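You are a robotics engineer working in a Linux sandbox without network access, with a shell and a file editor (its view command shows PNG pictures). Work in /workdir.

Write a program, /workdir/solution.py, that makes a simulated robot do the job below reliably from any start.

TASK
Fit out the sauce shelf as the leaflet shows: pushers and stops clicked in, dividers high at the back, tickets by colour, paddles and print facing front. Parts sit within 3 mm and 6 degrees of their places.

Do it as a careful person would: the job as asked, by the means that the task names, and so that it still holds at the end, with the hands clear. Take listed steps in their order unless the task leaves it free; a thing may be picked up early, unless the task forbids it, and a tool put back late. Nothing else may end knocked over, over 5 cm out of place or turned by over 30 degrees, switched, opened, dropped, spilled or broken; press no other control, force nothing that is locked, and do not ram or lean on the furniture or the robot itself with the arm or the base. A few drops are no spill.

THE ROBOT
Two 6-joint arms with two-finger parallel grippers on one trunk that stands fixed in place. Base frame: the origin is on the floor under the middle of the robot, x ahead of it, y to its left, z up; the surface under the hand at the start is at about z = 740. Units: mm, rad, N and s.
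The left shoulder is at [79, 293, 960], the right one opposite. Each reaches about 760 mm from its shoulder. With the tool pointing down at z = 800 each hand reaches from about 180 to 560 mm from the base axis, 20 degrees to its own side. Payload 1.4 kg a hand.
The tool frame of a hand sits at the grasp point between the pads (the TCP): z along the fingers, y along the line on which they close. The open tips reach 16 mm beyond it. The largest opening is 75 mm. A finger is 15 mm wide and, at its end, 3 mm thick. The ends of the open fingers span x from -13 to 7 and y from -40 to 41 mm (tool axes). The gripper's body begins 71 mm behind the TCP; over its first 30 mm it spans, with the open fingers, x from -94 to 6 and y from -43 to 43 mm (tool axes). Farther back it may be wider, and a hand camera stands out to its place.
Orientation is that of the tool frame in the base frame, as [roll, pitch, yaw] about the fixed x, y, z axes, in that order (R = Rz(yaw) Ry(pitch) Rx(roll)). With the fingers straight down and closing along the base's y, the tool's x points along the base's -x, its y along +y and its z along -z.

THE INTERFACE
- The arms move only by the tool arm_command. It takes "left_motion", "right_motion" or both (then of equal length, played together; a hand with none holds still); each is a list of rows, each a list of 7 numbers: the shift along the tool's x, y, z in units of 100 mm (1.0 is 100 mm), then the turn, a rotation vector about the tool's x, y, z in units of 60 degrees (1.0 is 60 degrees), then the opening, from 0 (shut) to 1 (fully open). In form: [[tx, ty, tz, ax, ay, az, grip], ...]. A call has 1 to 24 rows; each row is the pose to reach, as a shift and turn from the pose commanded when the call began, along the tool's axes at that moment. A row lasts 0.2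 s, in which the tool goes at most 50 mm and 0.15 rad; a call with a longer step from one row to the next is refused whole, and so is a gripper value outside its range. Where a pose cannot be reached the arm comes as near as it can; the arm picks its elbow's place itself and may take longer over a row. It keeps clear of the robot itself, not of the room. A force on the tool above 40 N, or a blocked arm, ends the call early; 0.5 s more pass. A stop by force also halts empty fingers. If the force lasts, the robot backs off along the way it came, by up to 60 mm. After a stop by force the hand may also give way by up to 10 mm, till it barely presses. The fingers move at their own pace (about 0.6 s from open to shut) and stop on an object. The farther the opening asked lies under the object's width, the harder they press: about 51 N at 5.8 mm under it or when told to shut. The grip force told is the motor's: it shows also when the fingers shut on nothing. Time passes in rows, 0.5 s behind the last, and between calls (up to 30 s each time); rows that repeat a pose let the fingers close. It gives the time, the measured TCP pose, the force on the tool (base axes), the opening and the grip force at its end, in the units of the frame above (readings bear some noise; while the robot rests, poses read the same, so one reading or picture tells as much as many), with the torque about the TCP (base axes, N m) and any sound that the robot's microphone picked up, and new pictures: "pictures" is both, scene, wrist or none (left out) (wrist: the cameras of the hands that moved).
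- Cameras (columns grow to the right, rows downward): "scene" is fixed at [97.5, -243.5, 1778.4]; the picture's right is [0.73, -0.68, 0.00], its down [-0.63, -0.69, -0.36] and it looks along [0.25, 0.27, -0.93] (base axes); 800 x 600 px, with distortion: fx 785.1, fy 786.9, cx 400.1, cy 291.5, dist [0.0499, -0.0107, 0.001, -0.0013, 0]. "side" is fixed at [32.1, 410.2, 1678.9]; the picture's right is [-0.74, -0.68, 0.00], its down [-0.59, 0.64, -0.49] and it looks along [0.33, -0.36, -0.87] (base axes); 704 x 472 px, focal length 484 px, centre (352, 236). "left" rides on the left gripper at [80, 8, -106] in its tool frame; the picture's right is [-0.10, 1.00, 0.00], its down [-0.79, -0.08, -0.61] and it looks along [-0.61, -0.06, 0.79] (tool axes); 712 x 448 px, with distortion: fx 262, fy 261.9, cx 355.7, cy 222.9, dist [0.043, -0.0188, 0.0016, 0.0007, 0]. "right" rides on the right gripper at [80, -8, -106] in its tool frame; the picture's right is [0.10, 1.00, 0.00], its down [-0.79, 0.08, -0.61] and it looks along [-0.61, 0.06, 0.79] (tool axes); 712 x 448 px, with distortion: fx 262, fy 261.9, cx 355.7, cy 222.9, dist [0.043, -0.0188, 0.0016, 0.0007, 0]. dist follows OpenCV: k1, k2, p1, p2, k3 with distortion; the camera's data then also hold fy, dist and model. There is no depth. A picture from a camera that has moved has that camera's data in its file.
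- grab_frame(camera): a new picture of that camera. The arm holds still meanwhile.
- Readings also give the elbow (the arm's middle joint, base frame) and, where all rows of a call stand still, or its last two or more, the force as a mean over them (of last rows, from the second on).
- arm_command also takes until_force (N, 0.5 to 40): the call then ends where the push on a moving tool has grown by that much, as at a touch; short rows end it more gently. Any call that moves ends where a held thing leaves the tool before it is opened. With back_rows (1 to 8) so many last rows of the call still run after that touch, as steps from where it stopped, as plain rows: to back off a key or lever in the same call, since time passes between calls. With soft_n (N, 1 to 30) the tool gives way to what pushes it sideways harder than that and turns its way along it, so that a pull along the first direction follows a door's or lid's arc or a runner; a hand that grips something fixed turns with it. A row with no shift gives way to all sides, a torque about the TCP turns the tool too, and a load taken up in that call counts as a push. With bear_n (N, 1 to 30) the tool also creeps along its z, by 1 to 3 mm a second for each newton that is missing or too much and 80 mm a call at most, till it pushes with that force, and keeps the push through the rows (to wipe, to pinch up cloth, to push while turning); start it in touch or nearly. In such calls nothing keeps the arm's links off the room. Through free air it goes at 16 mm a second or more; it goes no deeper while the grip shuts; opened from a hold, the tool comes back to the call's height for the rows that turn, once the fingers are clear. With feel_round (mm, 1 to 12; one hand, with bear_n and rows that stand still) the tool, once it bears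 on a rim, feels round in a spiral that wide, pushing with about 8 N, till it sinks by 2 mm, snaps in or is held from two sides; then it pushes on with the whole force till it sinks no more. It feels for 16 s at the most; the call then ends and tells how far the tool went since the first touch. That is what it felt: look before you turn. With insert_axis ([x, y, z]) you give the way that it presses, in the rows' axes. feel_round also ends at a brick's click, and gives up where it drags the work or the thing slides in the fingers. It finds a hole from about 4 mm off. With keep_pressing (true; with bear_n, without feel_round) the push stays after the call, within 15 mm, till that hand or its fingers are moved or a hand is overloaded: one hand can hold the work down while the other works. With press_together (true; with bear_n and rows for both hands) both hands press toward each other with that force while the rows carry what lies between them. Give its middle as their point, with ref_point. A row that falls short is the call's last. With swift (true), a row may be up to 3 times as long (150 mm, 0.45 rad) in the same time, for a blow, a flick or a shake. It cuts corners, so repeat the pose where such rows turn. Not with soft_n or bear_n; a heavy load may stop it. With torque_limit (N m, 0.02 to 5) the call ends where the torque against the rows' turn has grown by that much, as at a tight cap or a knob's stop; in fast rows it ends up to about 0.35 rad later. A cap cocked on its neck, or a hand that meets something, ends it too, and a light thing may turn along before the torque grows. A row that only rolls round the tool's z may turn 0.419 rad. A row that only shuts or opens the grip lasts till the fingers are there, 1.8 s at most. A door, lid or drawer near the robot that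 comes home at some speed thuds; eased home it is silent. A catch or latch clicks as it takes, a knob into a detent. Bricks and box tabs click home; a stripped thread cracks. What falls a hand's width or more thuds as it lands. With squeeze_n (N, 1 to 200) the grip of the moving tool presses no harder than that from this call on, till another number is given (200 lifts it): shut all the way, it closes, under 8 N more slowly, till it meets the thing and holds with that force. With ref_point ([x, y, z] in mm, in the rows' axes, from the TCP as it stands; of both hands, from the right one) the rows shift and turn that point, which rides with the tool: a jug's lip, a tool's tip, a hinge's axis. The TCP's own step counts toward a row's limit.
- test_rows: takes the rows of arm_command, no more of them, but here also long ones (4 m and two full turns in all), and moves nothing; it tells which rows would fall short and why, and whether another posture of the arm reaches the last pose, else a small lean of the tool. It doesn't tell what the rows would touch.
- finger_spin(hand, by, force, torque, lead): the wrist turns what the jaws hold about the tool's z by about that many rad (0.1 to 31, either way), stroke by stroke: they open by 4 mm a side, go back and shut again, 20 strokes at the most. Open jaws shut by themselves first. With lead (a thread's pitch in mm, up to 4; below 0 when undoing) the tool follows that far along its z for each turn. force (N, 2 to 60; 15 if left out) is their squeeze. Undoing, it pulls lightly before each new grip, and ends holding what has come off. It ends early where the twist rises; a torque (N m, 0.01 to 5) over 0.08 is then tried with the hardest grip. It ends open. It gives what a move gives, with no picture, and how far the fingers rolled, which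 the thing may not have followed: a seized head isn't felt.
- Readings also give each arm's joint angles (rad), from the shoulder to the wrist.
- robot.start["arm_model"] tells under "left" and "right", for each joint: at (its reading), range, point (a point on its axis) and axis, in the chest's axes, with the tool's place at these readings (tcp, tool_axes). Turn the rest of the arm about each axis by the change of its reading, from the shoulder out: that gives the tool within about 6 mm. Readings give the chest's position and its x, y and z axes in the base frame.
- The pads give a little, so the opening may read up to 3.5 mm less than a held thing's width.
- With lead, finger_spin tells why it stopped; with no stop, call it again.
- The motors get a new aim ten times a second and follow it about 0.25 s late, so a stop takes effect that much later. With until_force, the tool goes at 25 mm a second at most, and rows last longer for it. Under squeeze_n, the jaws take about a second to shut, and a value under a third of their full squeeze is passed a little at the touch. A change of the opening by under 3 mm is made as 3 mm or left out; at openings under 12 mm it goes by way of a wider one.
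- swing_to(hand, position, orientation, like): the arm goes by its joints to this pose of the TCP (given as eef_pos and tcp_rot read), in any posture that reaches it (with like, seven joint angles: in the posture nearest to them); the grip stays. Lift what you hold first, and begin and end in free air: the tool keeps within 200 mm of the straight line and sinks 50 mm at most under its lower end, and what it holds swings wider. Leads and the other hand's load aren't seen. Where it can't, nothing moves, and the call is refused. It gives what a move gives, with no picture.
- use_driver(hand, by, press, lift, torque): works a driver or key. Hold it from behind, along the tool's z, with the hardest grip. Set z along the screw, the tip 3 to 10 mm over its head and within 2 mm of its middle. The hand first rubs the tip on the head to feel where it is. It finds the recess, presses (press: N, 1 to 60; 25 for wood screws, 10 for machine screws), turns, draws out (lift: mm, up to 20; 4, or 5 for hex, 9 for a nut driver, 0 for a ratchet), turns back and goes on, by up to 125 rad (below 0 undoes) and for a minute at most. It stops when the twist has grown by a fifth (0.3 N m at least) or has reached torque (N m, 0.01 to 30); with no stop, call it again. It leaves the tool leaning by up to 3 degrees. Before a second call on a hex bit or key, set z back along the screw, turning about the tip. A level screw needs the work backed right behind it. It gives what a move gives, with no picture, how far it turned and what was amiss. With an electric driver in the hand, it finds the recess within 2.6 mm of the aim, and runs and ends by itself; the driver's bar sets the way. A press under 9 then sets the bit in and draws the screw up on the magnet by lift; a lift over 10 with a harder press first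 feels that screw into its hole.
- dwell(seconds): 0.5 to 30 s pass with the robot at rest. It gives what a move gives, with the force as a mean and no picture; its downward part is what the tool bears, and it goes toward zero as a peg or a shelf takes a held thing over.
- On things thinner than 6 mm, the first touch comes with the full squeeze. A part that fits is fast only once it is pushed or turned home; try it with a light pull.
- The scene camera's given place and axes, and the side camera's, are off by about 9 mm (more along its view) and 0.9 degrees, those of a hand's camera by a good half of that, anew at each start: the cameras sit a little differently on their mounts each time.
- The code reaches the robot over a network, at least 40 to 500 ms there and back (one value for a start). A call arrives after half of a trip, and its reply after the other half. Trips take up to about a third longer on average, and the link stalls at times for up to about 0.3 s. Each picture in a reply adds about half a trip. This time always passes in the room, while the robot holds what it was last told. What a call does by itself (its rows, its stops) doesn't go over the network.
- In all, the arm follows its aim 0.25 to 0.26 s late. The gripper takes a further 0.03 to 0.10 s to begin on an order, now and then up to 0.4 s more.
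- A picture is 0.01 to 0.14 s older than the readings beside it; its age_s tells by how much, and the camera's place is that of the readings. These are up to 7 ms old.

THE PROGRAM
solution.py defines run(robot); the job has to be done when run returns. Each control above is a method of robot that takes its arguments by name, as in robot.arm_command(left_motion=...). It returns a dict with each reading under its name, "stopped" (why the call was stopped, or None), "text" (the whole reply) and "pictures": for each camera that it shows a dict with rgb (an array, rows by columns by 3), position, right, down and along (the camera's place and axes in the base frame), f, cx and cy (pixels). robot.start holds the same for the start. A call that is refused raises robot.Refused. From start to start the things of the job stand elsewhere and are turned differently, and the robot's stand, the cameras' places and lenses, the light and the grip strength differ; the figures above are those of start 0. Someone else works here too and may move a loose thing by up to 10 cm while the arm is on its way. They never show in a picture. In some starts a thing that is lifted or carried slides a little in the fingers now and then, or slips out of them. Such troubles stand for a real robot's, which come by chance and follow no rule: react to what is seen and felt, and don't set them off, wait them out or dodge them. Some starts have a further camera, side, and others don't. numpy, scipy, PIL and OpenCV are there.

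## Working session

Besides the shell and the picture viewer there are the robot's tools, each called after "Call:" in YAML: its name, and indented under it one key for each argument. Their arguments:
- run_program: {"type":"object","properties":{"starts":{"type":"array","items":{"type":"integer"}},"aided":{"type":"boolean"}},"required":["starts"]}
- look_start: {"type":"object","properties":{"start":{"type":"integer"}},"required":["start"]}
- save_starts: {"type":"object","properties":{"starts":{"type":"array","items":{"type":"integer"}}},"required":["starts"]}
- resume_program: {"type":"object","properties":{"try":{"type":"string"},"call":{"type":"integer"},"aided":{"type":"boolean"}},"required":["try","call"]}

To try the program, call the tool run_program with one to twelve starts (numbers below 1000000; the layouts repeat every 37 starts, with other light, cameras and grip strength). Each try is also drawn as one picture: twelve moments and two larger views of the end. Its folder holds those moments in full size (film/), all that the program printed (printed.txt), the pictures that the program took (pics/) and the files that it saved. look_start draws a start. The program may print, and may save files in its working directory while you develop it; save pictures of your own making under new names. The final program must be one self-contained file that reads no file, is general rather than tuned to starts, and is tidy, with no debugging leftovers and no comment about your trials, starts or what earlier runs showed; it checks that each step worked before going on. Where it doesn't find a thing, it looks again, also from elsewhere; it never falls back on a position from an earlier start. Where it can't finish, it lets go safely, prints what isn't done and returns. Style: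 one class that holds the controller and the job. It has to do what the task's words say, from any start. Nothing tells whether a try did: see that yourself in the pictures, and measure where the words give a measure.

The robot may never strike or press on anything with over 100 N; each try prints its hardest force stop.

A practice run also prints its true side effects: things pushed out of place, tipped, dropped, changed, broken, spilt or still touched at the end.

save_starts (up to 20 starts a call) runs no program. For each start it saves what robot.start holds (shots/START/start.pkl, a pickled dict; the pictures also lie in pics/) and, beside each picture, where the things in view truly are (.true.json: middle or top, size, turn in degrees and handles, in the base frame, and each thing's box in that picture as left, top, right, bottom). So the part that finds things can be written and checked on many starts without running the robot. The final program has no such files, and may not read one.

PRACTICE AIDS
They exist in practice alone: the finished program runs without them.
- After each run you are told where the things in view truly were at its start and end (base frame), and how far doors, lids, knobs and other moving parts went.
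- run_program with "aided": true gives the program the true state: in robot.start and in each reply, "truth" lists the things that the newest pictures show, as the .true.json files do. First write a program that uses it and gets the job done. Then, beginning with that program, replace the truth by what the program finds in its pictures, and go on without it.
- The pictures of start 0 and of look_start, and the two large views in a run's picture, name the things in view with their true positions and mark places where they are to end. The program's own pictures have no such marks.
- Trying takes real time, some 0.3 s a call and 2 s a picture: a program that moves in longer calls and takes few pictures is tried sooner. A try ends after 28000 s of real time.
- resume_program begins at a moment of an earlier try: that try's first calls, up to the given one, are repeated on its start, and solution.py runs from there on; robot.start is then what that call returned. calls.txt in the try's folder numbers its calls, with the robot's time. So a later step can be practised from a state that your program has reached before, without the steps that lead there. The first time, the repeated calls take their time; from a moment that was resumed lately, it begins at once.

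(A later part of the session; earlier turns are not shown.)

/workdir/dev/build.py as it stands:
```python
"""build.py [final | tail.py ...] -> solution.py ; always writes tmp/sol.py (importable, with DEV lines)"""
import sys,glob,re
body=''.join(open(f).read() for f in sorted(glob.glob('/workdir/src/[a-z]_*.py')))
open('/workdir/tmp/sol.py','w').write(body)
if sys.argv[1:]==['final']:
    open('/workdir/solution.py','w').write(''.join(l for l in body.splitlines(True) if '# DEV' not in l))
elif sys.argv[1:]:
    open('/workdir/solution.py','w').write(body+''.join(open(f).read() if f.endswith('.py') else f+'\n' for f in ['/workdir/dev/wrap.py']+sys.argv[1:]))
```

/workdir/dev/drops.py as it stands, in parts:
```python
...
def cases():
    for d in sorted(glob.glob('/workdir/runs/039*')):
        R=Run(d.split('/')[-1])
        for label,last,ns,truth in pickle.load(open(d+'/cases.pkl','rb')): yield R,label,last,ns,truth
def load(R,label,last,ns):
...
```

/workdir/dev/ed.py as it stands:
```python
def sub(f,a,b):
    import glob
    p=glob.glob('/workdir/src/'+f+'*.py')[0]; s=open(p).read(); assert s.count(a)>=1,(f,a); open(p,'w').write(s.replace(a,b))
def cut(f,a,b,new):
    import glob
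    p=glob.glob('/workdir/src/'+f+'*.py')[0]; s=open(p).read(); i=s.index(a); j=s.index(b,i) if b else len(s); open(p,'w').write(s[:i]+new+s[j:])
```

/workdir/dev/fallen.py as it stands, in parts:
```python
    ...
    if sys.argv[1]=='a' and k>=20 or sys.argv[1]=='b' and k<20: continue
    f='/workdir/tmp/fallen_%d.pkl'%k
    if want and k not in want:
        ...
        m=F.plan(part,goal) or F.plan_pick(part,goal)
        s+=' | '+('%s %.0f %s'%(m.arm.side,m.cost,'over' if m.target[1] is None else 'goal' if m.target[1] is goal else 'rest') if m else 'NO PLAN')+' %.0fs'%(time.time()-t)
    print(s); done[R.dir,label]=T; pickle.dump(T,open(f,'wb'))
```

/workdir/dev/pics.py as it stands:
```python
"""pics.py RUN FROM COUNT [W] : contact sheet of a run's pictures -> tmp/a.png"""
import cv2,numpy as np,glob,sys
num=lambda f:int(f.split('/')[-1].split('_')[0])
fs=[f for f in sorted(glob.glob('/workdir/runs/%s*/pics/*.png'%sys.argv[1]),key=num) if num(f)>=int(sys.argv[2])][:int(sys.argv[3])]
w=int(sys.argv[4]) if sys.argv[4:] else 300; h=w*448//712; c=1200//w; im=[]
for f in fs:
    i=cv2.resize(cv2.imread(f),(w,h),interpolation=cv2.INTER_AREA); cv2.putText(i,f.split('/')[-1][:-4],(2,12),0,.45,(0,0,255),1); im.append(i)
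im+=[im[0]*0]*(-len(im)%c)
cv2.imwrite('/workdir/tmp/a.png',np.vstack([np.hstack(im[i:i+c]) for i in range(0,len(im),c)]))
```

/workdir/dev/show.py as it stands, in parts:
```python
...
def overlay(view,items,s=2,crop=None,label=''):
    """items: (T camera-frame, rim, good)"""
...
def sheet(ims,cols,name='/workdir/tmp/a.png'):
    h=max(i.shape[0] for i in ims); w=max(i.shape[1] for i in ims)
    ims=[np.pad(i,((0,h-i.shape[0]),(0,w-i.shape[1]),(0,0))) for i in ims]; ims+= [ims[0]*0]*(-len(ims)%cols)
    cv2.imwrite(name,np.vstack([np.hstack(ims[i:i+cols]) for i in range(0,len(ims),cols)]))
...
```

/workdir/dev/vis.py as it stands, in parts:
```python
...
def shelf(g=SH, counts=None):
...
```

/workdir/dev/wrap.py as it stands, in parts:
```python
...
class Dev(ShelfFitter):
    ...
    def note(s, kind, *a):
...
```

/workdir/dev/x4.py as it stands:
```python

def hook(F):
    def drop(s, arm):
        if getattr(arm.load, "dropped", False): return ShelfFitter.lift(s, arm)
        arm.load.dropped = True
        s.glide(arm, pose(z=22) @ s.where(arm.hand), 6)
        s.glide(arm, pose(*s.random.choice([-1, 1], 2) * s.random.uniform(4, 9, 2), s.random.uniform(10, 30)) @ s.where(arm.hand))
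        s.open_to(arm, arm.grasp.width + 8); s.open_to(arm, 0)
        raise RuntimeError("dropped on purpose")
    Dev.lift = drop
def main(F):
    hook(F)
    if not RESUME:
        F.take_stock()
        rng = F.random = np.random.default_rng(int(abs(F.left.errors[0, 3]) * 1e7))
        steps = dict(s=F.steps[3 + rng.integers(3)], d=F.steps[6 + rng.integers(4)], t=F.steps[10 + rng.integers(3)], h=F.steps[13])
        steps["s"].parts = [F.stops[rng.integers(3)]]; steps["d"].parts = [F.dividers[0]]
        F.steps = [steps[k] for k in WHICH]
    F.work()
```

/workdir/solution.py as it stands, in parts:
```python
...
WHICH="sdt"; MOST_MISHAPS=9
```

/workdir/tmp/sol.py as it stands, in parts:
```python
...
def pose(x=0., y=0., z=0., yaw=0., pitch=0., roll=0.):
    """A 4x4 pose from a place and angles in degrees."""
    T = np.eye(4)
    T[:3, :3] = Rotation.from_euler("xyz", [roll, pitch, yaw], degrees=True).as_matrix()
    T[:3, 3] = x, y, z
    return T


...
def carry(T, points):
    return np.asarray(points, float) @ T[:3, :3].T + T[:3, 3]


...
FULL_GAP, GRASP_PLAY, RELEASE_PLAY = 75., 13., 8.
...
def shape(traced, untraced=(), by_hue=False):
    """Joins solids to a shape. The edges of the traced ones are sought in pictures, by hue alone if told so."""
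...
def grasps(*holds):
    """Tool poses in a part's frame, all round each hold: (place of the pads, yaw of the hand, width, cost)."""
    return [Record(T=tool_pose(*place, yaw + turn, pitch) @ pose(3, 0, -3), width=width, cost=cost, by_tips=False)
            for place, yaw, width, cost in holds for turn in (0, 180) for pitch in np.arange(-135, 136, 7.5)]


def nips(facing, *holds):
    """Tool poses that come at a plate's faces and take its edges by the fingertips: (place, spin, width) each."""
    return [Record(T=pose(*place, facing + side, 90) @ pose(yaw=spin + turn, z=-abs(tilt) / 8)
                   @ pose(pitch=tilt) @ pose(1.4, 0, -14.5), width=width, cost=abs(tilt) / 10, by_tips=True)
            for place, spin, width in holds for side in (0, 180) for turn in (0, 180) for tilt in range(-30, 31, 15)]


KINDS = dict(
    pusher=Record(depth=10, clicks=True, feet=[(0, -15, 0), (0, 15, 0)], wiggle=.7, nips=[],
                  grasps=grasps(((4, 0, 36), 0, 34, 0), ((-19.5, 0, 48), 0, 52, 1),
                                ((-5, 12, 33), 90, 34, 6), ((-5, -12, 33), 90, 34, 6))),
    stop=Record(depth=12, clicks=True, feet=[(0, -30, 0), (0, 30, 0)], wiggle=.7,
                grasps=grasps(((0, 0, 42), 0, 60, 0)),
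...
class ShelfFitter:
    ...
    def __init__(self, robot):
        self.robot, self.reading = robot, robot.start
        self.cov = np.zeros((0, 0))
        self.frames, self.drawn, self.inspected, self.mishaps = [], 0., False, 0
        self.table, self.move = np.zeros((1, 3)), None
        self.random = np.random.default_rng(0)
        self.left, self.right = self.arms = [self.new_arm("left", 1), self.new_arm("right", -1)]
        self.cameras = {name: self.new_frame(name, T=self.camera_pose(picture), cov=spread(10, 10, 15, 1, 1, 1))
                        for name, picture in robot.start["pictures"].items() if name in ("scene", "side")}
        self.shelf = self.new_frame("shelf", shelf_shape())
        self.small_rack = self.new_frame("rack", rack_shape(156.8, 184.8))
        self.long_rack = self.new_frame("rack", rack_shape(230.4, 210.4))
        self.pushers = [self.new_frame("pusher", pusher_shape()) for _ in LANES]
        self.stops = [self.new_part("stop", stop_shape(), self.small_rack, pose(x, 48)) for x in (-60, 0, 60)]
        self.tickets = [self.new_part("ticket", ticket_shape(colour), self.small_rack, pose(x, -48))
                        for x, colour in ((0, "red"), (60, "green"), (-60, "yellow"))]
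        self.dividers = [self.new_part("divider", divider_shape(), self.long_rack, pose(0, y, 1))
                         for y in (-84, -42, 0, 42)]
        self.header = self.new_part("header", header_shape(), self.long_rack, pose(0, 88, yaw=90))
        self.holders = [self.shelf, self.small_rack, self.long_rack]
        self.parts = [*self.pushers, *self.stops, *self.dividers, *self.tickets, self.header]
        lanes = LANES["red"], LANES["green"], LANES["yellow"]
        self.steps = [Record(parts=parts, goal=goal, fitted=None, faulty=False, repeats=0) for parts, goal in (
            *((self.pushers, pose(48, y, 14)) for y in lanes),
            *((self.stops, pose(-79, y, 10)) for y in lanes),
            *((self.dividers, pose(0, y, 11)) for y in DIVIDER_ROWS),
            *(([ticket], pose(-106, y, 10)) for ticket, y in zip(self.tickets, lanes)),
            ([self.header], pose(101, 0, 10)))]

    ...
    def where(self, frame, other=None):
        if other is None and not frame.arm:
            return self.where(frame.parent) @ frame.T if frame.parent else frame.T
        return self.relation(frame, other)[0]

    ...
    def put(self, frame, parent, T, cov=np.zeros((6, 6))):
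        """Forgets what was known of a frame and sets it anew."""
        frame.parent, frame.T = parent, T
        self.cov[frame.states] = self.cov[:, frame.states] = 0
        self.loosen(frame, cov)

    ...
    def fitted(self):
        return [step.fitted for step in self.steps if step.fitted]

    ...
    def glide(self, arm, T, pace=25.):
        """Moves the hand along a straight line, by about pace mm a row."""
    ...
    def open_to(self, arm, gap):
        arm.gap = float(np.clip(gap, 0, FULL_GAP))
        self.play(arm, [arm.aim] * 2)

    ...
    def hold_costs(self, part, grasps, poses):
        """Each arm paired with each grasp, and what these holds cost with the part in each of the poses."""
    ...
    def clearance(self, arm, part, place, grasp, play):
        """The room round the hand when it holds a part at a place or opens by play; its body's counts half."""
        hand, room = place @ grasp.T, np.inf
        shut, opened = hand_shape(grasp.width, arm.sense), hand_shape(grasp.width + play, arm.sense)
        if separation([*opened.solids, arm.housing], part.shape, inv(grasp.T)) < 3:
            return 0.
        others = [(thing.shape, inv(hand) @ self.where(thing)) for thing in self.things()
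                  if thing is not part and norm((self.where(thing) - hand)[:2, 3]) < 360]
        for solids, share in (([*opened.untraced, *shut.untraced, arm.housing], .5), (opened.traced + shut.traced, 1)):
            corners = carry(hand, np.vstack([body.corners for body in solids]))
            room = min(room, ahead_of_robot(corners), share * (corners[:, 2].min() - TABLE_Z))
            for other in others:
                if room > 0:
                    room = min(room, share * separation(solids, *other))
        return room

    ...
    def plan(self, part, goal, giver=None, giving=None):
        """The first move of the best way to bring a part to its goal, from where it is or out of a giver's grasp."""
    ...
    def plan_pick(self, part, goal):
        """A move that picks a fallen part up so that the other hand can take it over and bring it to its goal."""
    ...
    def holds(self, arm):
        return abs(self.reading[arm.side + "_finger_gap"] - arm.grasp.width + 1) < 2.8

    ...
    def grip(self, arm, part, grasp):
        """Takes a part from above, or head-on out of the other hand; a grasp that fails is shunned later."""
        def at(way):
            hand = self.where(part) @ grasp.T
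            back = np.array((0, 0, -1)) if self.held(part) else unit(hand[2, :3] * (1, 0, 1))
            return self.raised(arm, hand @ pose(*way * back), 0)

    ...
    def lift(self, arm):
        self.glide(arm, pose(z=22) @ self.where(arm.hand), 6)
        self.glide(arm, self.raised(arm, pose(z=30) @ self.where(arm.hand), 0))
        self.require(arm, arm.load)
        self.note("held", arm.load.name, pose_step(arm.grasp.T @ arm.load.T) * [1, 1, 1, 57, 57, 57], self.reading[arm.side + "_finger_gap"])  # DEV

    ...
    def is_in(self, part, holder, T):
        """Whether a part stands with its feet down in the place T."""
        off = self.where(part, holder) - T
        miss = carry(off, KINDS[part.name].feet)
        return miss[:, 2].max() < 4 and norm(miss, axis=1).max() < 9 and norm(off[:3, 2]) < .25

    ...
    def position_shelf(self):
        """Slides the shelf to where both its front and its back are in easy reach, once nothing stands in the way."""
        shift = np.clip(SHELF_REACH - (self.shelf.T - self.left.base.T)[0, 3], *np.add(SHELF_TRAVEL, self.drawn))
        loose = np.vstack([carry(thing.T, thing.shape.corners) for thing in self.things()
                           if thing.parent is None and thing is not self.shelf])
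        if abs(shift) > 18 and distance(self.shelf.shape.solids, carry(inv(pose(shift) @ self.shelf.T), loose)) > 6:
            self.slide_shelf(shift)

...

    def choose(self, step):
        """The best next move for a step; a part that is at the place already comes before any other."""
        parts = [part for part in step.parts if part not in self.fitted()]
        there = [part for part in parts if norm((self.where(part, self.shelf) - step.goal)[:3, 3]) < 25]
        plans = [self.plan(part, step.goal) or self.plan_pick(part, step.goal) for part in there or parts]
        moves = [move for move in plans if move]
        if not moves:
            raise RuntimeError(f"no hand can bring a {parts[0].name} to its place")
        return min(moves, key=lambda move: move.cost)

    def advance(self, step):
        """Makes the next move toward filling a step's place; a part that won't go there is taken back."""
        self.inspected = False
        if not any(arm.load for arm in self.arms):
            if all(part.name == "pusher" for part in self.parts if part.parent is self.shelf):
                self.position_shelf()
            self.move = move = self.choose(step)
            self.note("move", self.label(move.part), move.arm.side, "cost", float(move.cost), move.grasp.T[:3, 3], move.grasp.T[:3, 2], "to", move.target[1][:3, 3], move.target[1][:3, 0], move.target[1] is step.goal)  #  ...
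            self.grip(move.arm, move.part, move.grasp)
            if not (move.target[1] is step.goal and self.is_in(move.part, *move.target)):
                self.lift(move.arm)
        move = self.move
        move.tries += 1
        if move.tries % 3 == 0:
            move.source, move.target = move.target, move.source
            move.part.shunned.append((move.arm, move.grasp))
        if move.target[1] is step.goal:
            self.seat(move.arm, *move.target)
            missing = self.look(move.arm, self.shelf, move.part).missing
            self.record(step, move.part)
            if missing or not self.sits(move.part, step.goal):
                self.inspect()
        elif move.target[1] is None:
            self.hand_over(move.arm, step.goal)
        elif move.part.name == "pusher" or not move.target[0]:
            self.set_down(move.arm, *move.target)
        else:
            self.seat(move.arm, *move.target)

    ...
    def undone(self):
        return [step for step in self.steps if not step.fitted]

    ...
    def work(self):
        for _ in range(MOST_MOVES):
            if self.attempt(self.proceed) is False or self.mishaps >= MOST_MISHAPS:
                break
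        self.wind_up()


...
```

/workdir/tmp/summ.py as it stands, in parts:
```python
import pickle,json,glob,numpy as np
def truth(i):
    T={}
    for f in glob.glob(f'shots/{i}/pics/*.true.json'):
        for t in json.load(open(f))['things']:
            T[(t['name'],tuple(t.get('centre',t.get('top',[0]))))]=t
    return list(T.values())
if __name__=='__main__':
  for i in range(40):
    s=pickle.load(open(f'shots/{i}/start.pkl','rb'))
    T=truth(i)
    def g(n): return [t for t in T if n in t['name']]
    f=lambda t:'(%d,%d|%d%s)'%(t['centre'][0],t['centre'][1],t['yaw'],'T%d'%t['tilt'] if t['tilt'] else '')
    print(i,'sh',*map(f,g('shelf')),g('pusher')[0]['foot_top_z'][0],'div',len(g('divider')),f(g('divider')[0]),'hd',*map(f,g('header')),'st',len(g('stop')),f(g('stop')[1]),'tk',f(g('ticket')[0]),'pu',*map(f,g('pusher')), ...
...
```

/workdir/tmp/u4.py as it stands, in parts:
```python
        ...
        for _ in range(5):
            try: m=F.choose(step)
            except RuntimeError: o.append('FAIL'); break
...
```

View /workdir/tmp/a.png

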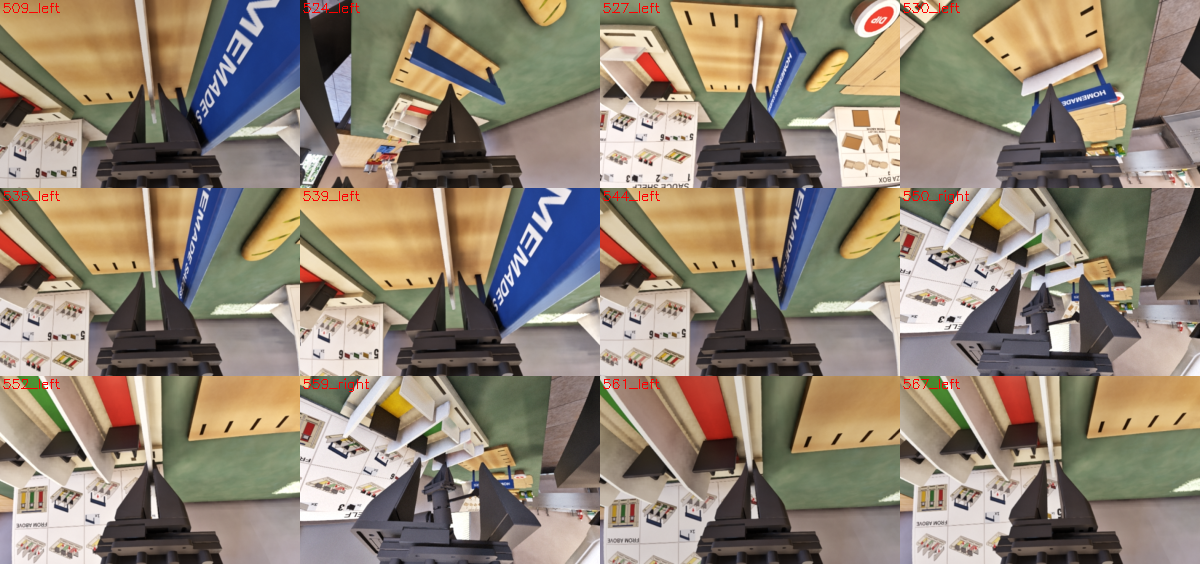

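```bash
cd /workdir; python dev/pics.py 042_start326 140 3 400; cat dev/show.py dev/drops.py; grep -n "try divider" runs/042_start326/log.txt
```

```text
import sys; sys.path[:0]=['/workdir/tmp','/workdir/dev']
from sol import *
np.set_printoptions(precision=2,suppress=True,linewidth=200)
def overlay(view,items,s=2,crop=None,label=''):
    """items: (T camera-frame, rim, good)"""
    im=cv2.resize(view.image[:,:,::-1],None,fx=s,fy=s,interpolation=cv2.INTER_CUBIC).clip(0,255).astype(np.uint8); U=[]
    for T,rim,good in items:
        uv=project(view,carry(T,rim.points)); U.append(uv)
        for k,u in enumerate((uv+.5)*s-.5): cv2.circle(im,(int(u[0]*8),int(u[1]*8)),7,(255,255,0) if good is None else (0,255,0) if good[k] else (255,0,255),-1,cv2.LINE_AA,3)
    if crop:
        c=(U[0].min(0)+U[0].max(0))/2*s; im=cv2.getRectSubPix(im,crop,(int(c[0])+.5,int(c[1])+.5))
    if view.camera.name in('left','right'): im=im[::-1,::-1].copy()
    cv2.putText(im,label,(3,14),0,.5,(0,0,0),3); cv2.putText(im,label,(3,14),0,.5,(0,255,255),1)
    return im
def sheet(ims,cols,name='/workdir/tmp/a.png'):
    h=max(i.shape[0] for i in ims); w=max(i.shape[1] for i in ims)
    ims=[np.pad(i,((0,h-i.shape[0]),(0,w-i.shape[1]),(0,0))) for i in ims]; ims+= [ims[0]*0]*(-len(ims)%cols)
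    cv2.imwrite(name,np.vstack([np.hstack(ims[i:i+cols]) for i in range(0,len(ims),cols)]))
def pusher_T(t):
    T=pose(yaw=t['yaw']+90,pitch=-90 if t['tilt'] else 0); return pose(*t['centre'])@T@pose(2.5,0,-29)
def deg(v): return np.r_[v[:3],np.degrees(v[3:])]
import pickle,glob,zlib,os
class Run:
    def __init__(s,name):
        s.dir=sorted(glob.glob(f'/workdir/runs/{name}*'))[0]; d=pickle.load(open(s.dir+'/log.pkl','rb')); s.start=d['start']; s.log=d['log']; s.marks=d['marks']
        s.snaps={e[1]:e for e in s.log if e[0]=='snap'}
        files=[f for f in sorted(glob.glob(s.dir+'/pics/*.png'),key=lambda f:int(os.path.basename(f).split('_')[0])) if not os.path.basename(f).startswith('000')]
        s.files=dict(zip(s.snaps,files[-len(s.snaps):]))
    def fitter(s,b):
        F=ShelfFitter(Record(start=s.start)); forms=[f.shape for f in F.frames]; F.__dict__.update(pickle.loads(b))
        for f,x in zip(F.frames,forms): f.shape=x; f.whole=None
        F.record(F.steps[0], F.steps[0].fitted)
        for a in F.arms: a.hand.shape=hand_shape(F.reading[a.side+'_finger_gap'],a.sense)
        F.label=lambda t:t.name; F.notes=[]; F.note=lambda *a:F.notes.append(a); return F
    def at(s,n):
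        e=s.snaps[n]; F=s.fitter(zlib.decompress(e[4])); cam=[f for f in F.frames if f.name==e[2]][0]
        return F,F.view_of(cam,dict(e[3],rgb=cv2.imread(s.files[n])[:,:,::-1]))
    def show(s,n,scale=1,crop=None,first=None):
        F,v=s.at(n); fits=[e for e in s.log if e[0]=='fit' and e[1]==n]; fits=list({e[2]:e for e in fits}.values())
        if first: fits.sort(key=lambda e:not e[2].startswith(first))
        return overlay(v,[(e[3],Record(points=e[4]),e[5]) for e in fits],scale,crop if fits else None,'%d '%n+' '.join('%s:%.2f'%(e[2],e[5].mean()) for e in fits))
if __name__=='__main__':
    R=Run(sys.argv[1]); mode=sys.argv[2]; ns=[min(R.snaps,key=lambda n:abs(n-int(a))) for a in sys.argv[3:]]
    if mode=='full': sheet([R.show(n) for n in ns],2)
    elif mode=='big': sheet([R.show(n,2) for n in ns],1)
    else: sheet([R.show(n,2.5,(470,400),mode) for n in ns],3)
from show import *
def cases():
    for d in sorted(glob.glob('/workdir/runs/039*')):
        R=Run(d.split('/')[-1])
        for label,last,ns,truth in pickle.load(open(d+'/cases.pkl','rb')): yield R,label,last,ns,truth
def load(R,label,last,ns):
    views=[]
    for n in ns:
        F,v=R.at(n)
        for h in sorted(F.holders,key=lambda h:norm((h.T-v.T)[:3,3])): F.observe(v,h)
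        views.append(v)
    part=[f for f in F.frames if f.name==label[:-1]][int(label[-1])]
    return F,views,part
144:[139]    try divider0 [448.24 254.6  754.31] [ 0. -1.  0.] 0.34 0.94
145:[139]    try divider0 [456.92 322.87 755.5 ] [-0.01  1.   -0.02] 0.26 0.72
```

View /workdir/tmp/a.png

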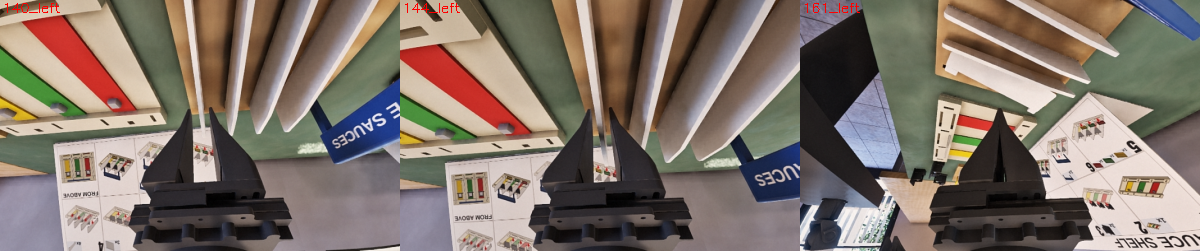

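```bash
cd /workdir; python dev/resume.py 042_start326 | tail -3; python dev/resume.py 042_start326 139; cat > tmp/t.py <<'E'

def main(F):
    st = F.steps[1]
    F.steps = [F.steps[0], Record(parts=[F.dividers[1]], goal=pose(0, -132, 11), fitted=None, faulty=False, repeats=0), st]
    F.mishaps = 10
    F.work()
E
python dev/build.py tmp/resume.py tmp/t.py; cat dev/resume.py
```

```text
[(45, 0), (65, 0), (108, 1), (129, 1), (145, 1), (151, 1), (157, 1), (163, 1), (169, 1), (175, 1)]
"""resume.py RUN CALL -> tmp/resume.py"""
import sys,pickle,glob,zlib,base64
d=pickle.load(open(sorted(glob.glob(f'/workdir/runs/{sys.argv[1]}*'))[0]+'/log.pkl','rb'))
if len(sys.argv)<3: print([(m[0],*m[1]) for m in d['marks']]); sys.exit()
m=[m for m in d['marks'] if m[0]==int(sys.argv[2])][-1]
open('/workdir/tmp/resume.py','w').write('RESUME = %r\n'%base64.b64encode(zlib.compress(pickle.dumps((d['start'],m[0],m[2])))))Traceback (most recent call last):
  File "/workdir/dev/resume.py", line 5, in <module>
    m=[m for m in d['marks'] if m[0]==int(sys.argv[2])][-1]
      ~~~~~~~~~~~~~~~~~~~~~~~~~~~~~~~~~~~~~~~~~~~~~~~~~^^^^
IndexError: list index out of range
```

Call:
resume_program:
  try: "042_start326"
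  call: 139

```text
start 326: the program ran to its end; ended at 391 s after 40 calls; force stops 0; side effects: none; picture: runs/043_start326/film.png
truly, at the start (base frame, mm): lane divider middle [450.0, 281.0, 775.0], turned -90.0 degrees; lane divider middle [450.0, 323.0, 775.0], turned -90.0 degrees; lane divider middle [450.0, 365.0, 775.0], turned -90.0 degrees; lane divider middle [450.0, 407.0, 775.0], turned -90.0 degrees; marinara ticket middle [515.0, -283.0, 758.0], turned -90.0 degrees; pesto ticket middle [575.0, -283.0, 758.0], turned -90.0 degrees; alfredo ticket middle [455.0, -283.0, 758.0], turned -90.0 degrees; header sign middle [450.0, 453.0, 800.0], turned 0.0 degrees; pusher middle [364.0, -152.0, 769.0], turned -98.0 degrees; front stop middle [455.0, -187.0, 766.0], turned -90.0 degrees; pusher middle [298.0, -259.0, 769.0], turned -80.0 degrees; front stop middle [515.0, -187.0, 766.0], turned -90.0 degrees; pusher middle [375.0, -297.0, 759.0], turned -106.0 degrees; front stop middle [575.0, -187.0, 766.0], turned -90.0 degrees; sauce shelf middle [460.0, 60.0, 752.0], turned -90.0 degrees; punch carrier middle [495.0, -685.0, 751.0], turned -90.0 degrees
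truly, at the end (base frame, mm): lane divider middle [457.0, 288.0, 754.0], turned 126.0 degrees; lane divider middle [450.0, 329.0, 775.0], turned -90.0 degrees; lane divider middle [450.0, 365.0, 775.0], turned -90.0 degrees; lane divider middle [450.0, 407.0, 775.0], turned -90.0 degrees; marinara ticket middle [515.0, -283.0, 758.0], turned -90.0 degrees; pesto ticket middle [575.0, -283.0, 758.0], turned -90.0 degrees; alfredo ticket middle [455.0, -283.0, 758.0], turned -90.0 degrees; header sign middle [450.0, 453.0, 800.0], turned 0.0 degrees; pusher middle [364.0, -152.0, 769.0], turned -98.0 degrees; front stop middle [455.0, -187.0, 766.0], turned -90.0 degrees; pusher middle [298.0, -259.0, 769.0], turned -80.0 degrees; front stop middle [381.0, 60.0, 776.0], turned -90.0 degrees; pusher middle [375.0, -297.0, 759.0], turned -106.0 degrees; front stop middle [575.0, -187.0, 766.0], turned -90.0 degrees; sealed dip cup middle [335.0, 598.0, 760.0], turned -90.0 degrees; frozen spinach stromboli middle [475.0, 598.0, 756.0], turned -93.0 degrees
Mishap: no hand can bring a divider to its place
Mishap: the left arm stopped short (out of reach)
Mishap: the right arm stopped short (out of reach)
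Mishap: no hand can bring a divider to its place
Mishap: no hand can bring a divider to its place
Mishap: no hand can bring a divider to its place
Mishap: the shelf isn't where it was
Not fitted: divider
Traceback (most recent call last):
  File "solution.py", line 1762, in run
    try: main(F)
         ~~~~^^^
  File "solution.py", line 1773, in main
    F.work()
    ~~~~~~^^
  File "solution.py", line 1708, in work
    self.wind_up()
    ~~~~~~~~~~~~^^
  File "solution.py", line 1699, in wind_up
    if step.fitted and (step.faulty or not self.inspected):
                        ^^^^^^^^^^^
AttributeError: 'types.SimpleNamespace' object has no attribute 'faulty'

calls 483 robot t 390.6 real 114 in calls 54
```

```bash
cd /workdir; python dev/resume.py 042_start326 145 && python dev/build.py tmp/resume.py tmp/t.py && echo ok
```

```text
ok
```

Call:
resume_program:
  try: "042_start326"
  call: 145

```text
start 326: the program ran to its end; ended at 349 s after 45 calls; force stops 0; side effects: none; picture: runs/044_start326/film.png
truly, at the start (base frame, mm): lane divider middle [450.0, 281.0, 775.0], turned -90.0 degrees; lane divider middle [450.0, 323.0, 775.0], turned -90.0 degrees; lane divider middle [450.0, 365.0, 775.0], turned -90.0 degrees; lane divider middle [450.0, 407.0, 775.0], turned -90.0 degrees; marinara ticket middle [515.0, -283.0, 758.0], turned -90.0 degrees; pesto ticket middle [575.0, -283.0, 758.0], turned -90.0 degrees; alfredo ticket middle [455.0, -283.0, 758.0], turned -90.0 degrees; header sign middle [450.0, 453.0, 800.0], turned 0.0 degrees; pusher middle [364.0, -152.0, 769.0], turned -98.0 degrees; front stop middle [455.0, -187.0, 766.0], turned -90.0 degrees; pusher middle [298.0, -259.0, 769.0], turned -80.0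 degrees; front stop middle [515.0, -187.0, 766.0], turned -90.0 degrees; pusher middle [375.0, -297.0, 759.0], turned -106.0 degrees; front stop middle [575.0, -187.0, 766.0], turned -90.0 degrees; sauce shelf middle [460.0, 60.0, 752.0], turned -90.0 degrees; punch carrier middle [495.0, -685.0, 751.0], turned -90.0 degrees
truly, at the end (base frame, mm): lane divider middle [457.0, 288.0, 754.0], turned 126.0 degrees; lane divider middle [459.0, -72.0, 785.0], turned -90.0 degrees; lane divider middle [450.0, 365.0, 775.0], turned -90.0 degrees; lane divider middle [450.0, 407.0, 775.0], turned -90.0 degrees; marinara ticket middle [515.0, -283.0, 758.0], turned -90.0 degrees; pesto ticket middle [575.0, -283.0, 758.0], turned -90.0 degrees; alfredo ticket middle [455.0, -283.0, 758.0], turned -90.0 degrees; header sign middle [450.0, 453.0, 800.0], turned 0.0 degrees; pusher middle [364.0, -152.0, 769.0], turned -98.0 degrees; front stop middle [455.0, -187.0, 766.0], turned -90.0 degrees; pusher middle [298.0, -259.0, 769.0], turned -80.0 degrees; front stop middle [381.0, 60.0, 776.0], turned -90.0 degrees; pusher middle [375.0, -297.0, 759.0], turned -106.0 degrees; front stop middle [575.0, -187.0, 766.0], turned -90.0 degrees; sauce shelf middle [460.0, 60.0, 752.0], turned -90.0 degrees; sauce shelf leaflet middle [739.0, 116.0, 873.0], turned -87.0 degrees
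Traceback (most recent call last):
  File "solution.py", line 1762, in run
    try: main(F)
         ~~~~^^^
  File "solution.py", line 1773, in main
    F.work()
    ~~~~~~^^
  File "solution.py", line 1706, in work
    if self.attempt(self.proceed) is False or self.mishaps >= MOST_MISHAPS:
       ~~~~~~~~~~~~^^^^^^^^^^^^^^
  File "solution.py", line 1678, in attempt
    return action(*arguments)
  File "solution.py", line 1665, in proceed
    self.advance(self.undone()[0])
    ~~~~~~~~~~~~^^^^^^^^^^^^^^^^^^
  File "solution.py", line 1615, in advance
    self.note("move", self.label(move.part), move.arm.side, "cost", float(move.cost), move.grasp.T[:3, 3], move.grasp.T[:3, 2], "to", move.target[1][:3, 3], move.target[1][:3, 0], move.target[1] is step.goal)  # DEV
                                                                                                                                      ~~~~~~~~~~~~~~^^^^^^^
TypeError: 'NoneType' object is not subscriptable

calls 190 robot t 348.4 real 81 in calls 66
```

```bash
cd /workdir; python - <<'E'
import sys; sys.path.insert(0,'dev')
from ed import *
sub('h','"to", move.target[1][:3, 3], move.target[1][:3, 0], move.target[1] is step.goal)','"to", *(["other hand"] if move.target[1] is None else move.target[1][:3, [3, 0]].T), move.target[1] is step.goal)')
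E
python dev/build.py tmp/resume.py tmp/t.py && echo ok
```

```text
ok
```

Call:
resume_program:
  try: "042_start326"
  call: 145

```text
start 326: the program ran to its end; ended at 510 s after 123 calls; force stops 0; side effects: none; picture: runs/045_start326/film.png
truly, at the start (base frame, mm): lane divider middle [450.0, 281.0, 775.0], turned -90.0 degrees; lane divider middle [450.0, 323.0, 775.0], turned -90.0 degrees; lane divider middle [450.0, 365.0, 775.0], turned -90.0 degrees; lane divider middle [450.0, 407.0, 775.0], turned -90.0 degrees; marinara ticket middle [515.0, -283.0, 758.0], turned -90.0 degrees; pesto ticket middle [575.0, -283.0, 758.0], turned -90.0 degrees; alfredo ticket middle [455.0, -283.0, 758.0], turned -90.0 degrees; header sign middle [450.0, 453.0, 800.0], turned 0.0 degrees; pusher middle [364.0, -152.0, 769.0], turned -98.0 degrees; front stop middle [455.0, -187.0, 766.0], turned -90.0 degrees; pusher middle [298.0, -259.0, 769.0], turned -80.0 degrees; front stop middle [515.0, -187.0, 766.0], turned -90.0 degrees; pusher middle [375.0, -297.0, 759.0], turned -106.0 degrees; front stop middle [575.0, -187.0, 766.0], turned -90.0 degrees; sauce shelf middle [460.0, 60.0, 752.0], turned -90.0 degrees; punch carrier middle [495.0, -685.0, 751.0], turned -90.0 degrees
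truly, at the end (base frame, mm): lane divider middle [459.0, 16.0, 785.0], turned -90.0 degrees; lane divider middle [460.0, -72.0, 785.0], turned -90.0 degrees; lane divider middle [450.0, 365.0, 775.0], turned -90.0 degrees; lane divider middle [450.0, 407.0, 775.0], turned -90.0 degrees; marinara ticket middle [515.0, -283.0, 758.0], turned -90.0 degrees; pesto ticket middle [575.0, -283.0, 758.0], turned -90.0 degrees; alfredo ticket middle [455.0, -283.0, 758.0], turned -90.0 degrees; header sign middle [450.0, 453.0, 800.0], turned 0.0 degrees; pusher middle [364.0, -152.0, 769.0], turned -98.0 degrees; front stop middle [455.0, -187.0, 766.0], turned -90.0 degrees; pusher middle [298.0, -259.0, 769.0], turned -80.0 degrees; front stop middle [381.0, 60.0, 776.0], turned -90.0 degrees; pusher middle [375.0, -297.0, 759.0], turned -106.0 degrees; front stop middle [575.0, -187.0, 766.0], turned -90.0 degrees; frozen spinach stromboli middle [475.0, 598.0, 756.0], turned -93.0 degrees; brown pizza box inner wall middle [430.0, 695.0, 741.0], turned to 0.0 degrees (shut 90.0, open 0.0)
truly, parts that move: brown pizza box inner wall turns from 90 (shut) to 0 (open) degrees: 0 at the start, 0 to 0 on the way, 0 at the end
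calls 268 robot t 510.1 real 217 in calls 191
```

```bash
cd /workdir; G='move \|MISHAP\|stopped \[\|SLID\| gap \|held \|grasp \|fit divider0\|gauge' dev/ev 045 | cut -c1-170; n=$(ls runs/045*/pics/*.png | wc -l); f=$(ls runs/045*/pics/*.png | sed -n 10p | xargs basename | cut -d_ -f1); ls runs/045*/pics/*.png | xargs -n1 basename | tr '\n' ' '
```

```text
[145] move divider1 left cost 5.8 [ 5.9 0. 51.1] [ 0.5 0. -0.8] to [ 0. -132. 11.] [1. 0. 0.] True
[149] SLID divider1 [ 0.0 -0.1 3.7 -6.5 -1.6 0.1]
[153] grasp divider [-0.1 1.6 3.0 1.2 3.1 -0.0]
[160] held divider [ 0.1 0.0 -3.1 -0.0 -1.8 -0.0] 4.2
[168] SLID divider1 [-4.4 0.3 5.3 -0.0 4.6 -0.1]
[187] move divider0 left cost 28.0 [ 66.6 -14.5 39.5] [0. 1. 0.] to other hand False
[193] fit divider0 OK sh 0.9 n 152 blur 0.6 chi 2 [-0.2 -0.0 0.3 -0.0 0.0 -0.0]
[200] fit divider0 OK sh 0.9 n 134 blur 0.6 chi 1 [-0.2 -0.3 0.1 -0.0 -0.0 0.1]
[200] grasp divider [ 1.2 -0.3 0.7 0.1 -0.3 -0.3]
[206] fit divider0 OK sh 0.9 n 95 blur 6.2 chi 0 [ 0.2 -0.1 -0.3 -0.4 -0.2 -0.1]
[206] held divider [-0.0 -2.2 -0.4 -0.5 -0.2 -0.2 ] 56.0
[206] move over right cost 21.1 [ 5.7 0. 49.4] [ 0.7 0. -0.6] at [439.8 26.2 992.7] [-0. -0.5 -0.8] [ 0.6 0.6 -0.3] True
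[211] fit divider0 OK sh 0.8 n 95 blur 1.3 chi 0 [0.0 0.2 0.0 0.1 0.0 0.1 ]
[218] fit divider0 OK sh 0.9 n 119 blur 7.3 chi 3 [ 0.6 0.9 0.3 -0.2 0.0 0.0]
[223] fit divider0 OK sh 0.8 n 129 blur 5.8 chi 3 [ 0.4 -0.0 -0.8 -0. -0.0 -0.0]
[223] grasp divider [ 0.1 0.3 -2.3 0.0 0.2 -0.1]
[229] fit divider0 OK sh 0.8 n 109 blur 2.3 chi 2 [ 0.6 -0.3 -0.1 -0.3 -0.3 -0.2]
[239] fit divider0 OK sh 0.8 n 196 blur 2.5 chi 6 [-2.5 1.3 -0.8 0.2 -0.0 0.4]
[241] fit divider0 OK sh 0.9 n 111 blur 1.1 chi 1 [-0.4 0.1 0.2 0.0 0.5 0.1]
[251] fit divider0 OK sh 0.7 n 125 blur 1.9 chi 1 [-0.2 0.4 -0.1 0.1 -0.0 0.1]
[253] fit divider0 OK sh 0.9 n 91 blur 1.4 chi 1 [ 0.2 -0.1 0.0 0.0 0.1 -0.0]
[258] fit divider0 OK sh 0.9 n 121 blur 6.0 chi 8 [-0. -1.1 -0.5 -0.5 0.0 -0.2]
[263] fit divider0 OK sh 0.9 n 139 blur 1.8 chi 2 [ 0.3 0.0 0.4 0.9 0.4 -0.3]
[267] fit divider0 OK sh 0.9 n 160 blur 0.6 chi 8 [ 0.3 -0.4 0.1 -1.0 -0.2 0.2]
183_left.png 187_left.png 195_left.png 202_right.png 204_left.png 217_right.png 219_left.png 224_left.png 231_left.png 238_left.png 245_left.png 250_left.png 258_right.png 263_right.png 270_right.png 281_left.png 283_right.png 293_left.png 295_right.png 301_right.png 306_left.png 310_right.png 
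```

```bash
cd /workdir; python dev/pics.py 045 238 6 400
```

```text
(no output)
```

View /workdir/tmp/a.png

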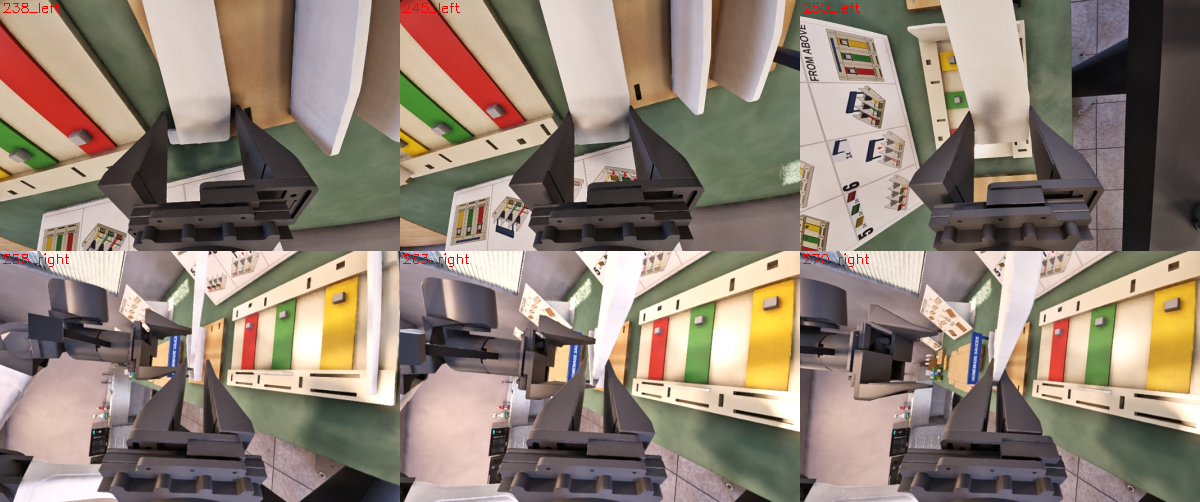

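```bash
cd /workdir/dev; export OMP_NUM_THREADS=1; cat > noplan.py <<'E'
from drops import *
import time
ORDER=['pusher','stop','divider','ticket','header']; ims=[]
want=[int(a) for a in sys.argv[1:]]
for k,(R,label,last,ns,truth) in enumerate(cases()):
    if k not in want: continue
    T=pickle.load(open('/workdir/tmp/fallen_%d.pkl'%k,'rb'))
    F,v=R.at(ns[1]); part=[f for f in F.frames if f.name==label[:-1]][int(label[-1])]
    for p in F.parts:
        if ORDER.index(p.name)<=ORDER.index(part.name): p.T=None
    F.put(part,None,T); goal=[st.goal for st in F.steps if any(p is part for p in st.parts)][-1]; t=time.time()
    m=F.plan(part,goal) or F.plan_pick(part,goal)
    kind=KINDS[part.name]; holds,(c,)=F.hold_costs(part,kind.nips+kind.grasps[::3],T[None]); ok=np.flatnonzero(np.isfinite(c))
    room=[F.clearance(holds[h][0],part,T,holds[h][1],GRASP_PLAY) for h in ok]
    print(k,label,carry(T,part.shape.middle).round(),'z',T[:3,2].round(1),'x',T[:3,0].round(1),'shelf',F.shelf.T[:2,3].round(),'reach',len(ok),'room %.1f'%max(room,default=-9),'%s %.0f %s'%(m.arm.side,m.cost,m.target[1] is None) if m else 'NO PLAN')
    ims.append(cv2.resize(overlay(v,[(inv(v.T)@T,Record(points=part.shape.corners),None)],1,label=str(k)),None,fx=.56,fy=.56))
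sheet(ims,3)
E
python noplan.py 3 5 14 20 23 25 29 33 37
```

```text
3 ticket0 [ 489. -256.  765.] z [0. 0. 1.] x [ 1. -0. -0.] shelf [459. -37.] reach 5 room 21.8 right 5 False
5 header0 [439. 235. 781.] z [-0.   0.6 -0.8] x [ 0.1 -0.8 -0.6] shelf [460. -38.] reach 29 room 0.0 NO PLAN
14 ticket2 [ 425. -192.  754.] z [ 1. -0.  0.] x [ 0. -0. -1.] shelf [407.  57.] reach 34 room 1.3 right 46 True
20 stop2 [ 651. -176.  752.] z [ 0.9  0.1 -0.3] x [-0.3 -0.  -1. ] shelf [507.  53.] reach 0 room -9.0 NO PLAN
23 ticket0 [ 556. -286.  751.] z [-1.  -0.1  0.1] x [ 0.1 -0.   1. ] shelf [507.  53.] reach 20 room -0.7 NO PLAN
25 header0 [457. 416. 833.] z [-0.1  0.   1. ] x [ 0.  1. -0.] shelf [508.  53.] reach 24 room 74.1 NO PLAN
29 stop2 [ 573. -141.  753.] z [ 1.   0.1 -0. ] x [ 0.  -0.3 -1. ] shelf [464.  55.] reach 2 room -0.2 NO PLAN
33 divider1 [469. 233. 754.] z [ 0.1  0.9 -0.4] x [ 1.  -0.1  0.1] shelf [465.  55.] reach 11 room -2.6 NO PLAN
37 ticket1 [ 531. -153.  766.] z [-0.1  0.   1. ] x [1.  0.  0.1] shelf [459.  61.] reach 6 room 19.1 right 5 False
```

View /workdir/tmp/a.png

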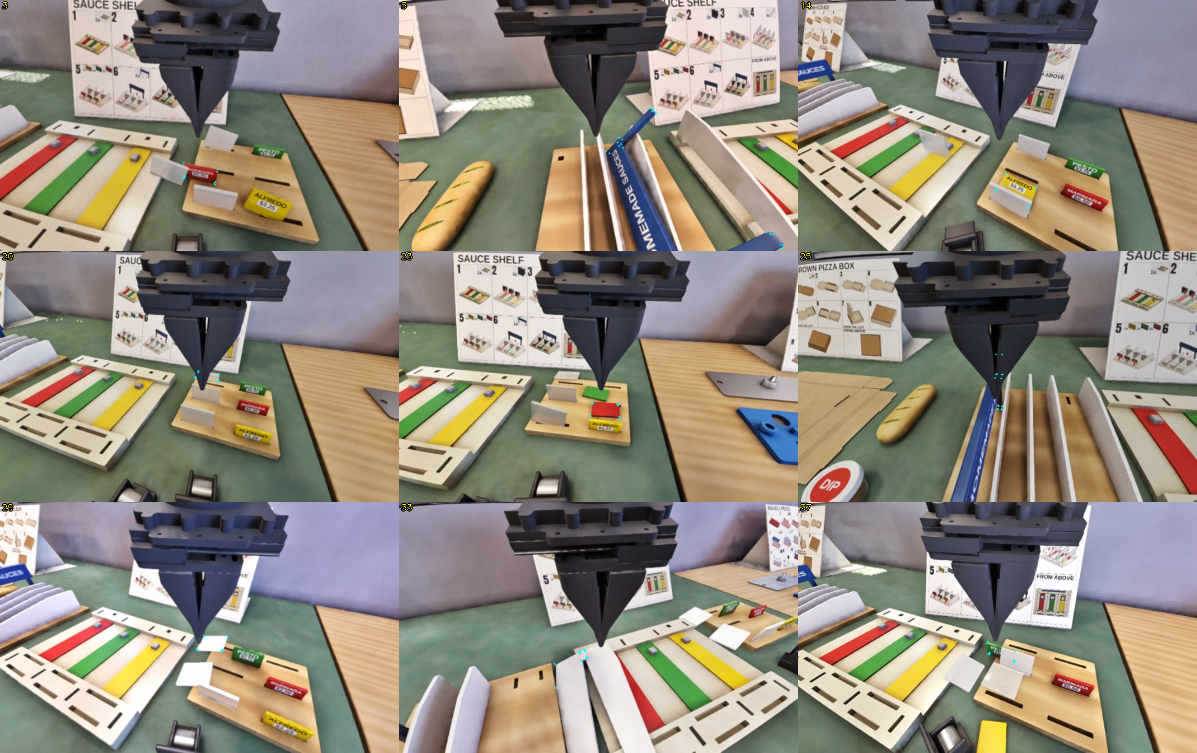

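```bash
cd /workdir; export OMP_NUM_THREADS=1; cat > tmp/e.py <<'E'
import sys; sys.path.insert(0,'dev')
from ed import *
sub('b','for tilt in range(-30, 31, 15)]','for tilt in range(-36, 37, 12)]')
sub('f','hand, room = place @ grasp.T, np.inf','hand, room = pose(z=4 * grasp.by_tips) @ place @ grasp.T, np.inf')
cut('h','    def choose(self, step):','        move = self.move\n','''    def choose(self):
        """The best move for the next step, or else for a later one with the same kind of part."""
        name = self.undone()[0].parts[0].name
        for step in self.undone():
            parts = [part for part in step.parts if part.name == name and part not in self.fitted()]
            there = [part for part in parts if norm((self.where(part, self.shelf) - step.goal)[:3, 3]) < 25]
            plans = [self.plan(part, step.goal) for part in there or parts]
            if not any(plans):
                plans = [self.plan_pick(part, step.goal) for part in there or parts]
            if any(plans):
                return step, min(filter(None, plans), key=lambda move: move.cost)
        raise RuntimeError(f"no hand can bring a {name} to its place")

    def advance(self):
        """Makes the next move toward filling a step's place; a part that won't go there is taken back."""
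        self.inspected = False
        if not any(arm.load for arm in self.arms):
            if all(part.name == "pusher" for part in self.parts if part.parent is self.shelf):
                self.position_shelf()
            self.step, self.move = step, move = self.choose()
            self.note("move", self.label(move.part), move.arm.side, "cost", float(move.cost), move.grasp.T[:3, 3], move.grasp.T[:3, 2], "to", *(["other hand"] if move.target[1] is None else move.target[1][:3, [3, 0]].T), move.target[1] is step.goal)  # DEV
            self.grip(move.arm, move.part, move.grasp)
            if not (move.target[1] is step.goal and self.is_in(move.part, *move.target)):
                self.lift(move.arm)
''')
sub('h','        move = self.move\n','        step, move = self.step, self.move\n')
sub('h','self.advance(self.undone()[0])','self.advance()')
sub('c','self.table, self.move = np.zeros((1, 3)), None','self.table, self.step, self.move = np.zeros((1, 3)), None, None')
E
python tmp/e.py; sed -i 's/m=F.choose(step)/m=F.choose()[1]/' tmp/u4.py; python dev/build.py; cd dev; python noplan.py 5 14 20 23 29 33; cd ..; python - <<'E'
s=open('dev/x4.py').read()
s=s.replace('''        s.open_to(arm, arm.grasp.width + 8); s.open_to(arm, 0)
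''','''        pivot = pose(*s.where(arm.hand)[:3, 3]); a = s.random.choice([-1, 1]) * s.random.uniform(6, 14)
        s.glide(arm, pivot @ (pose(pitch=a) if arm.grasp.width > 20 else pose(roll=a / 2)) @ inv(pivot) @ s.where(arm.hand))
        s.open_to(arm, arm.grasp.width + 14); s.glide(arm, pose(z=30) @ s.where(arm.hand)); s.open_to(arm, 0)
''').replace('steps["d"].parts = [F.dividers[0]]','steps["d"].parts = [F.dividers[0]]').replace('''        F.steps = [steps[k] for k in WHICH]
''','''        F.steps = [steps[k] for k in WHICH] if WHICH.islower() else [st for st in F.steps if st.parts[0].name[0].upper() in WHICH]
''').replace('steps["s"].parts = [F.stops[rng.integers(3)]]; steps["d"].parts = [F.dividers[0]]','')
open('dev/x4.py','w').write(s)
E
python dev/build.py dev/x4.py 'WHICH="ST"; MOST_MISHAPS=14'
```

```text
5 header0 [439. 235. 781.] z [-0.   0.6 -0.8] x [ 0.1 -0.8 -0.6] shelf [460. -38.] reach 33 room 0.0 NO PLAN
14 ticket2 [ 425. -192.  754.] z [ 1. -0.  0.] x [ 0. -0. -1.] shelf [407.  57.] reach 47 room 5.3 right 20 True
20 stop2 [ 651. -176.  752.] z [ 0.9  0.1 -0.3] x [-0.3 -0.  -1. ] shelf [507.  53.] reach 0 room -9.0 NO PLAN
23 ticket0 [ 556. -286.  751.] z [-1.  -0.1  0.1] x [ 0.1 -0.   1. ] shelf [507.  53.] reach 24 room 3.2 right 25 True
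29 stop2 [ 573. -141.  753.] z [ 1.   0.1 -0. ] x [ 0.  -0.3 -1. ] shelf [464.  55.] reach 3 room 1.8 right 32 True
33 divider1 [469. 233. 754.] z [ 0.1  0.9 -0.4] x [ 1.  -0.1  0.1] shelf [465.  55.] reach 15 room -4.4 NO PLAN
```

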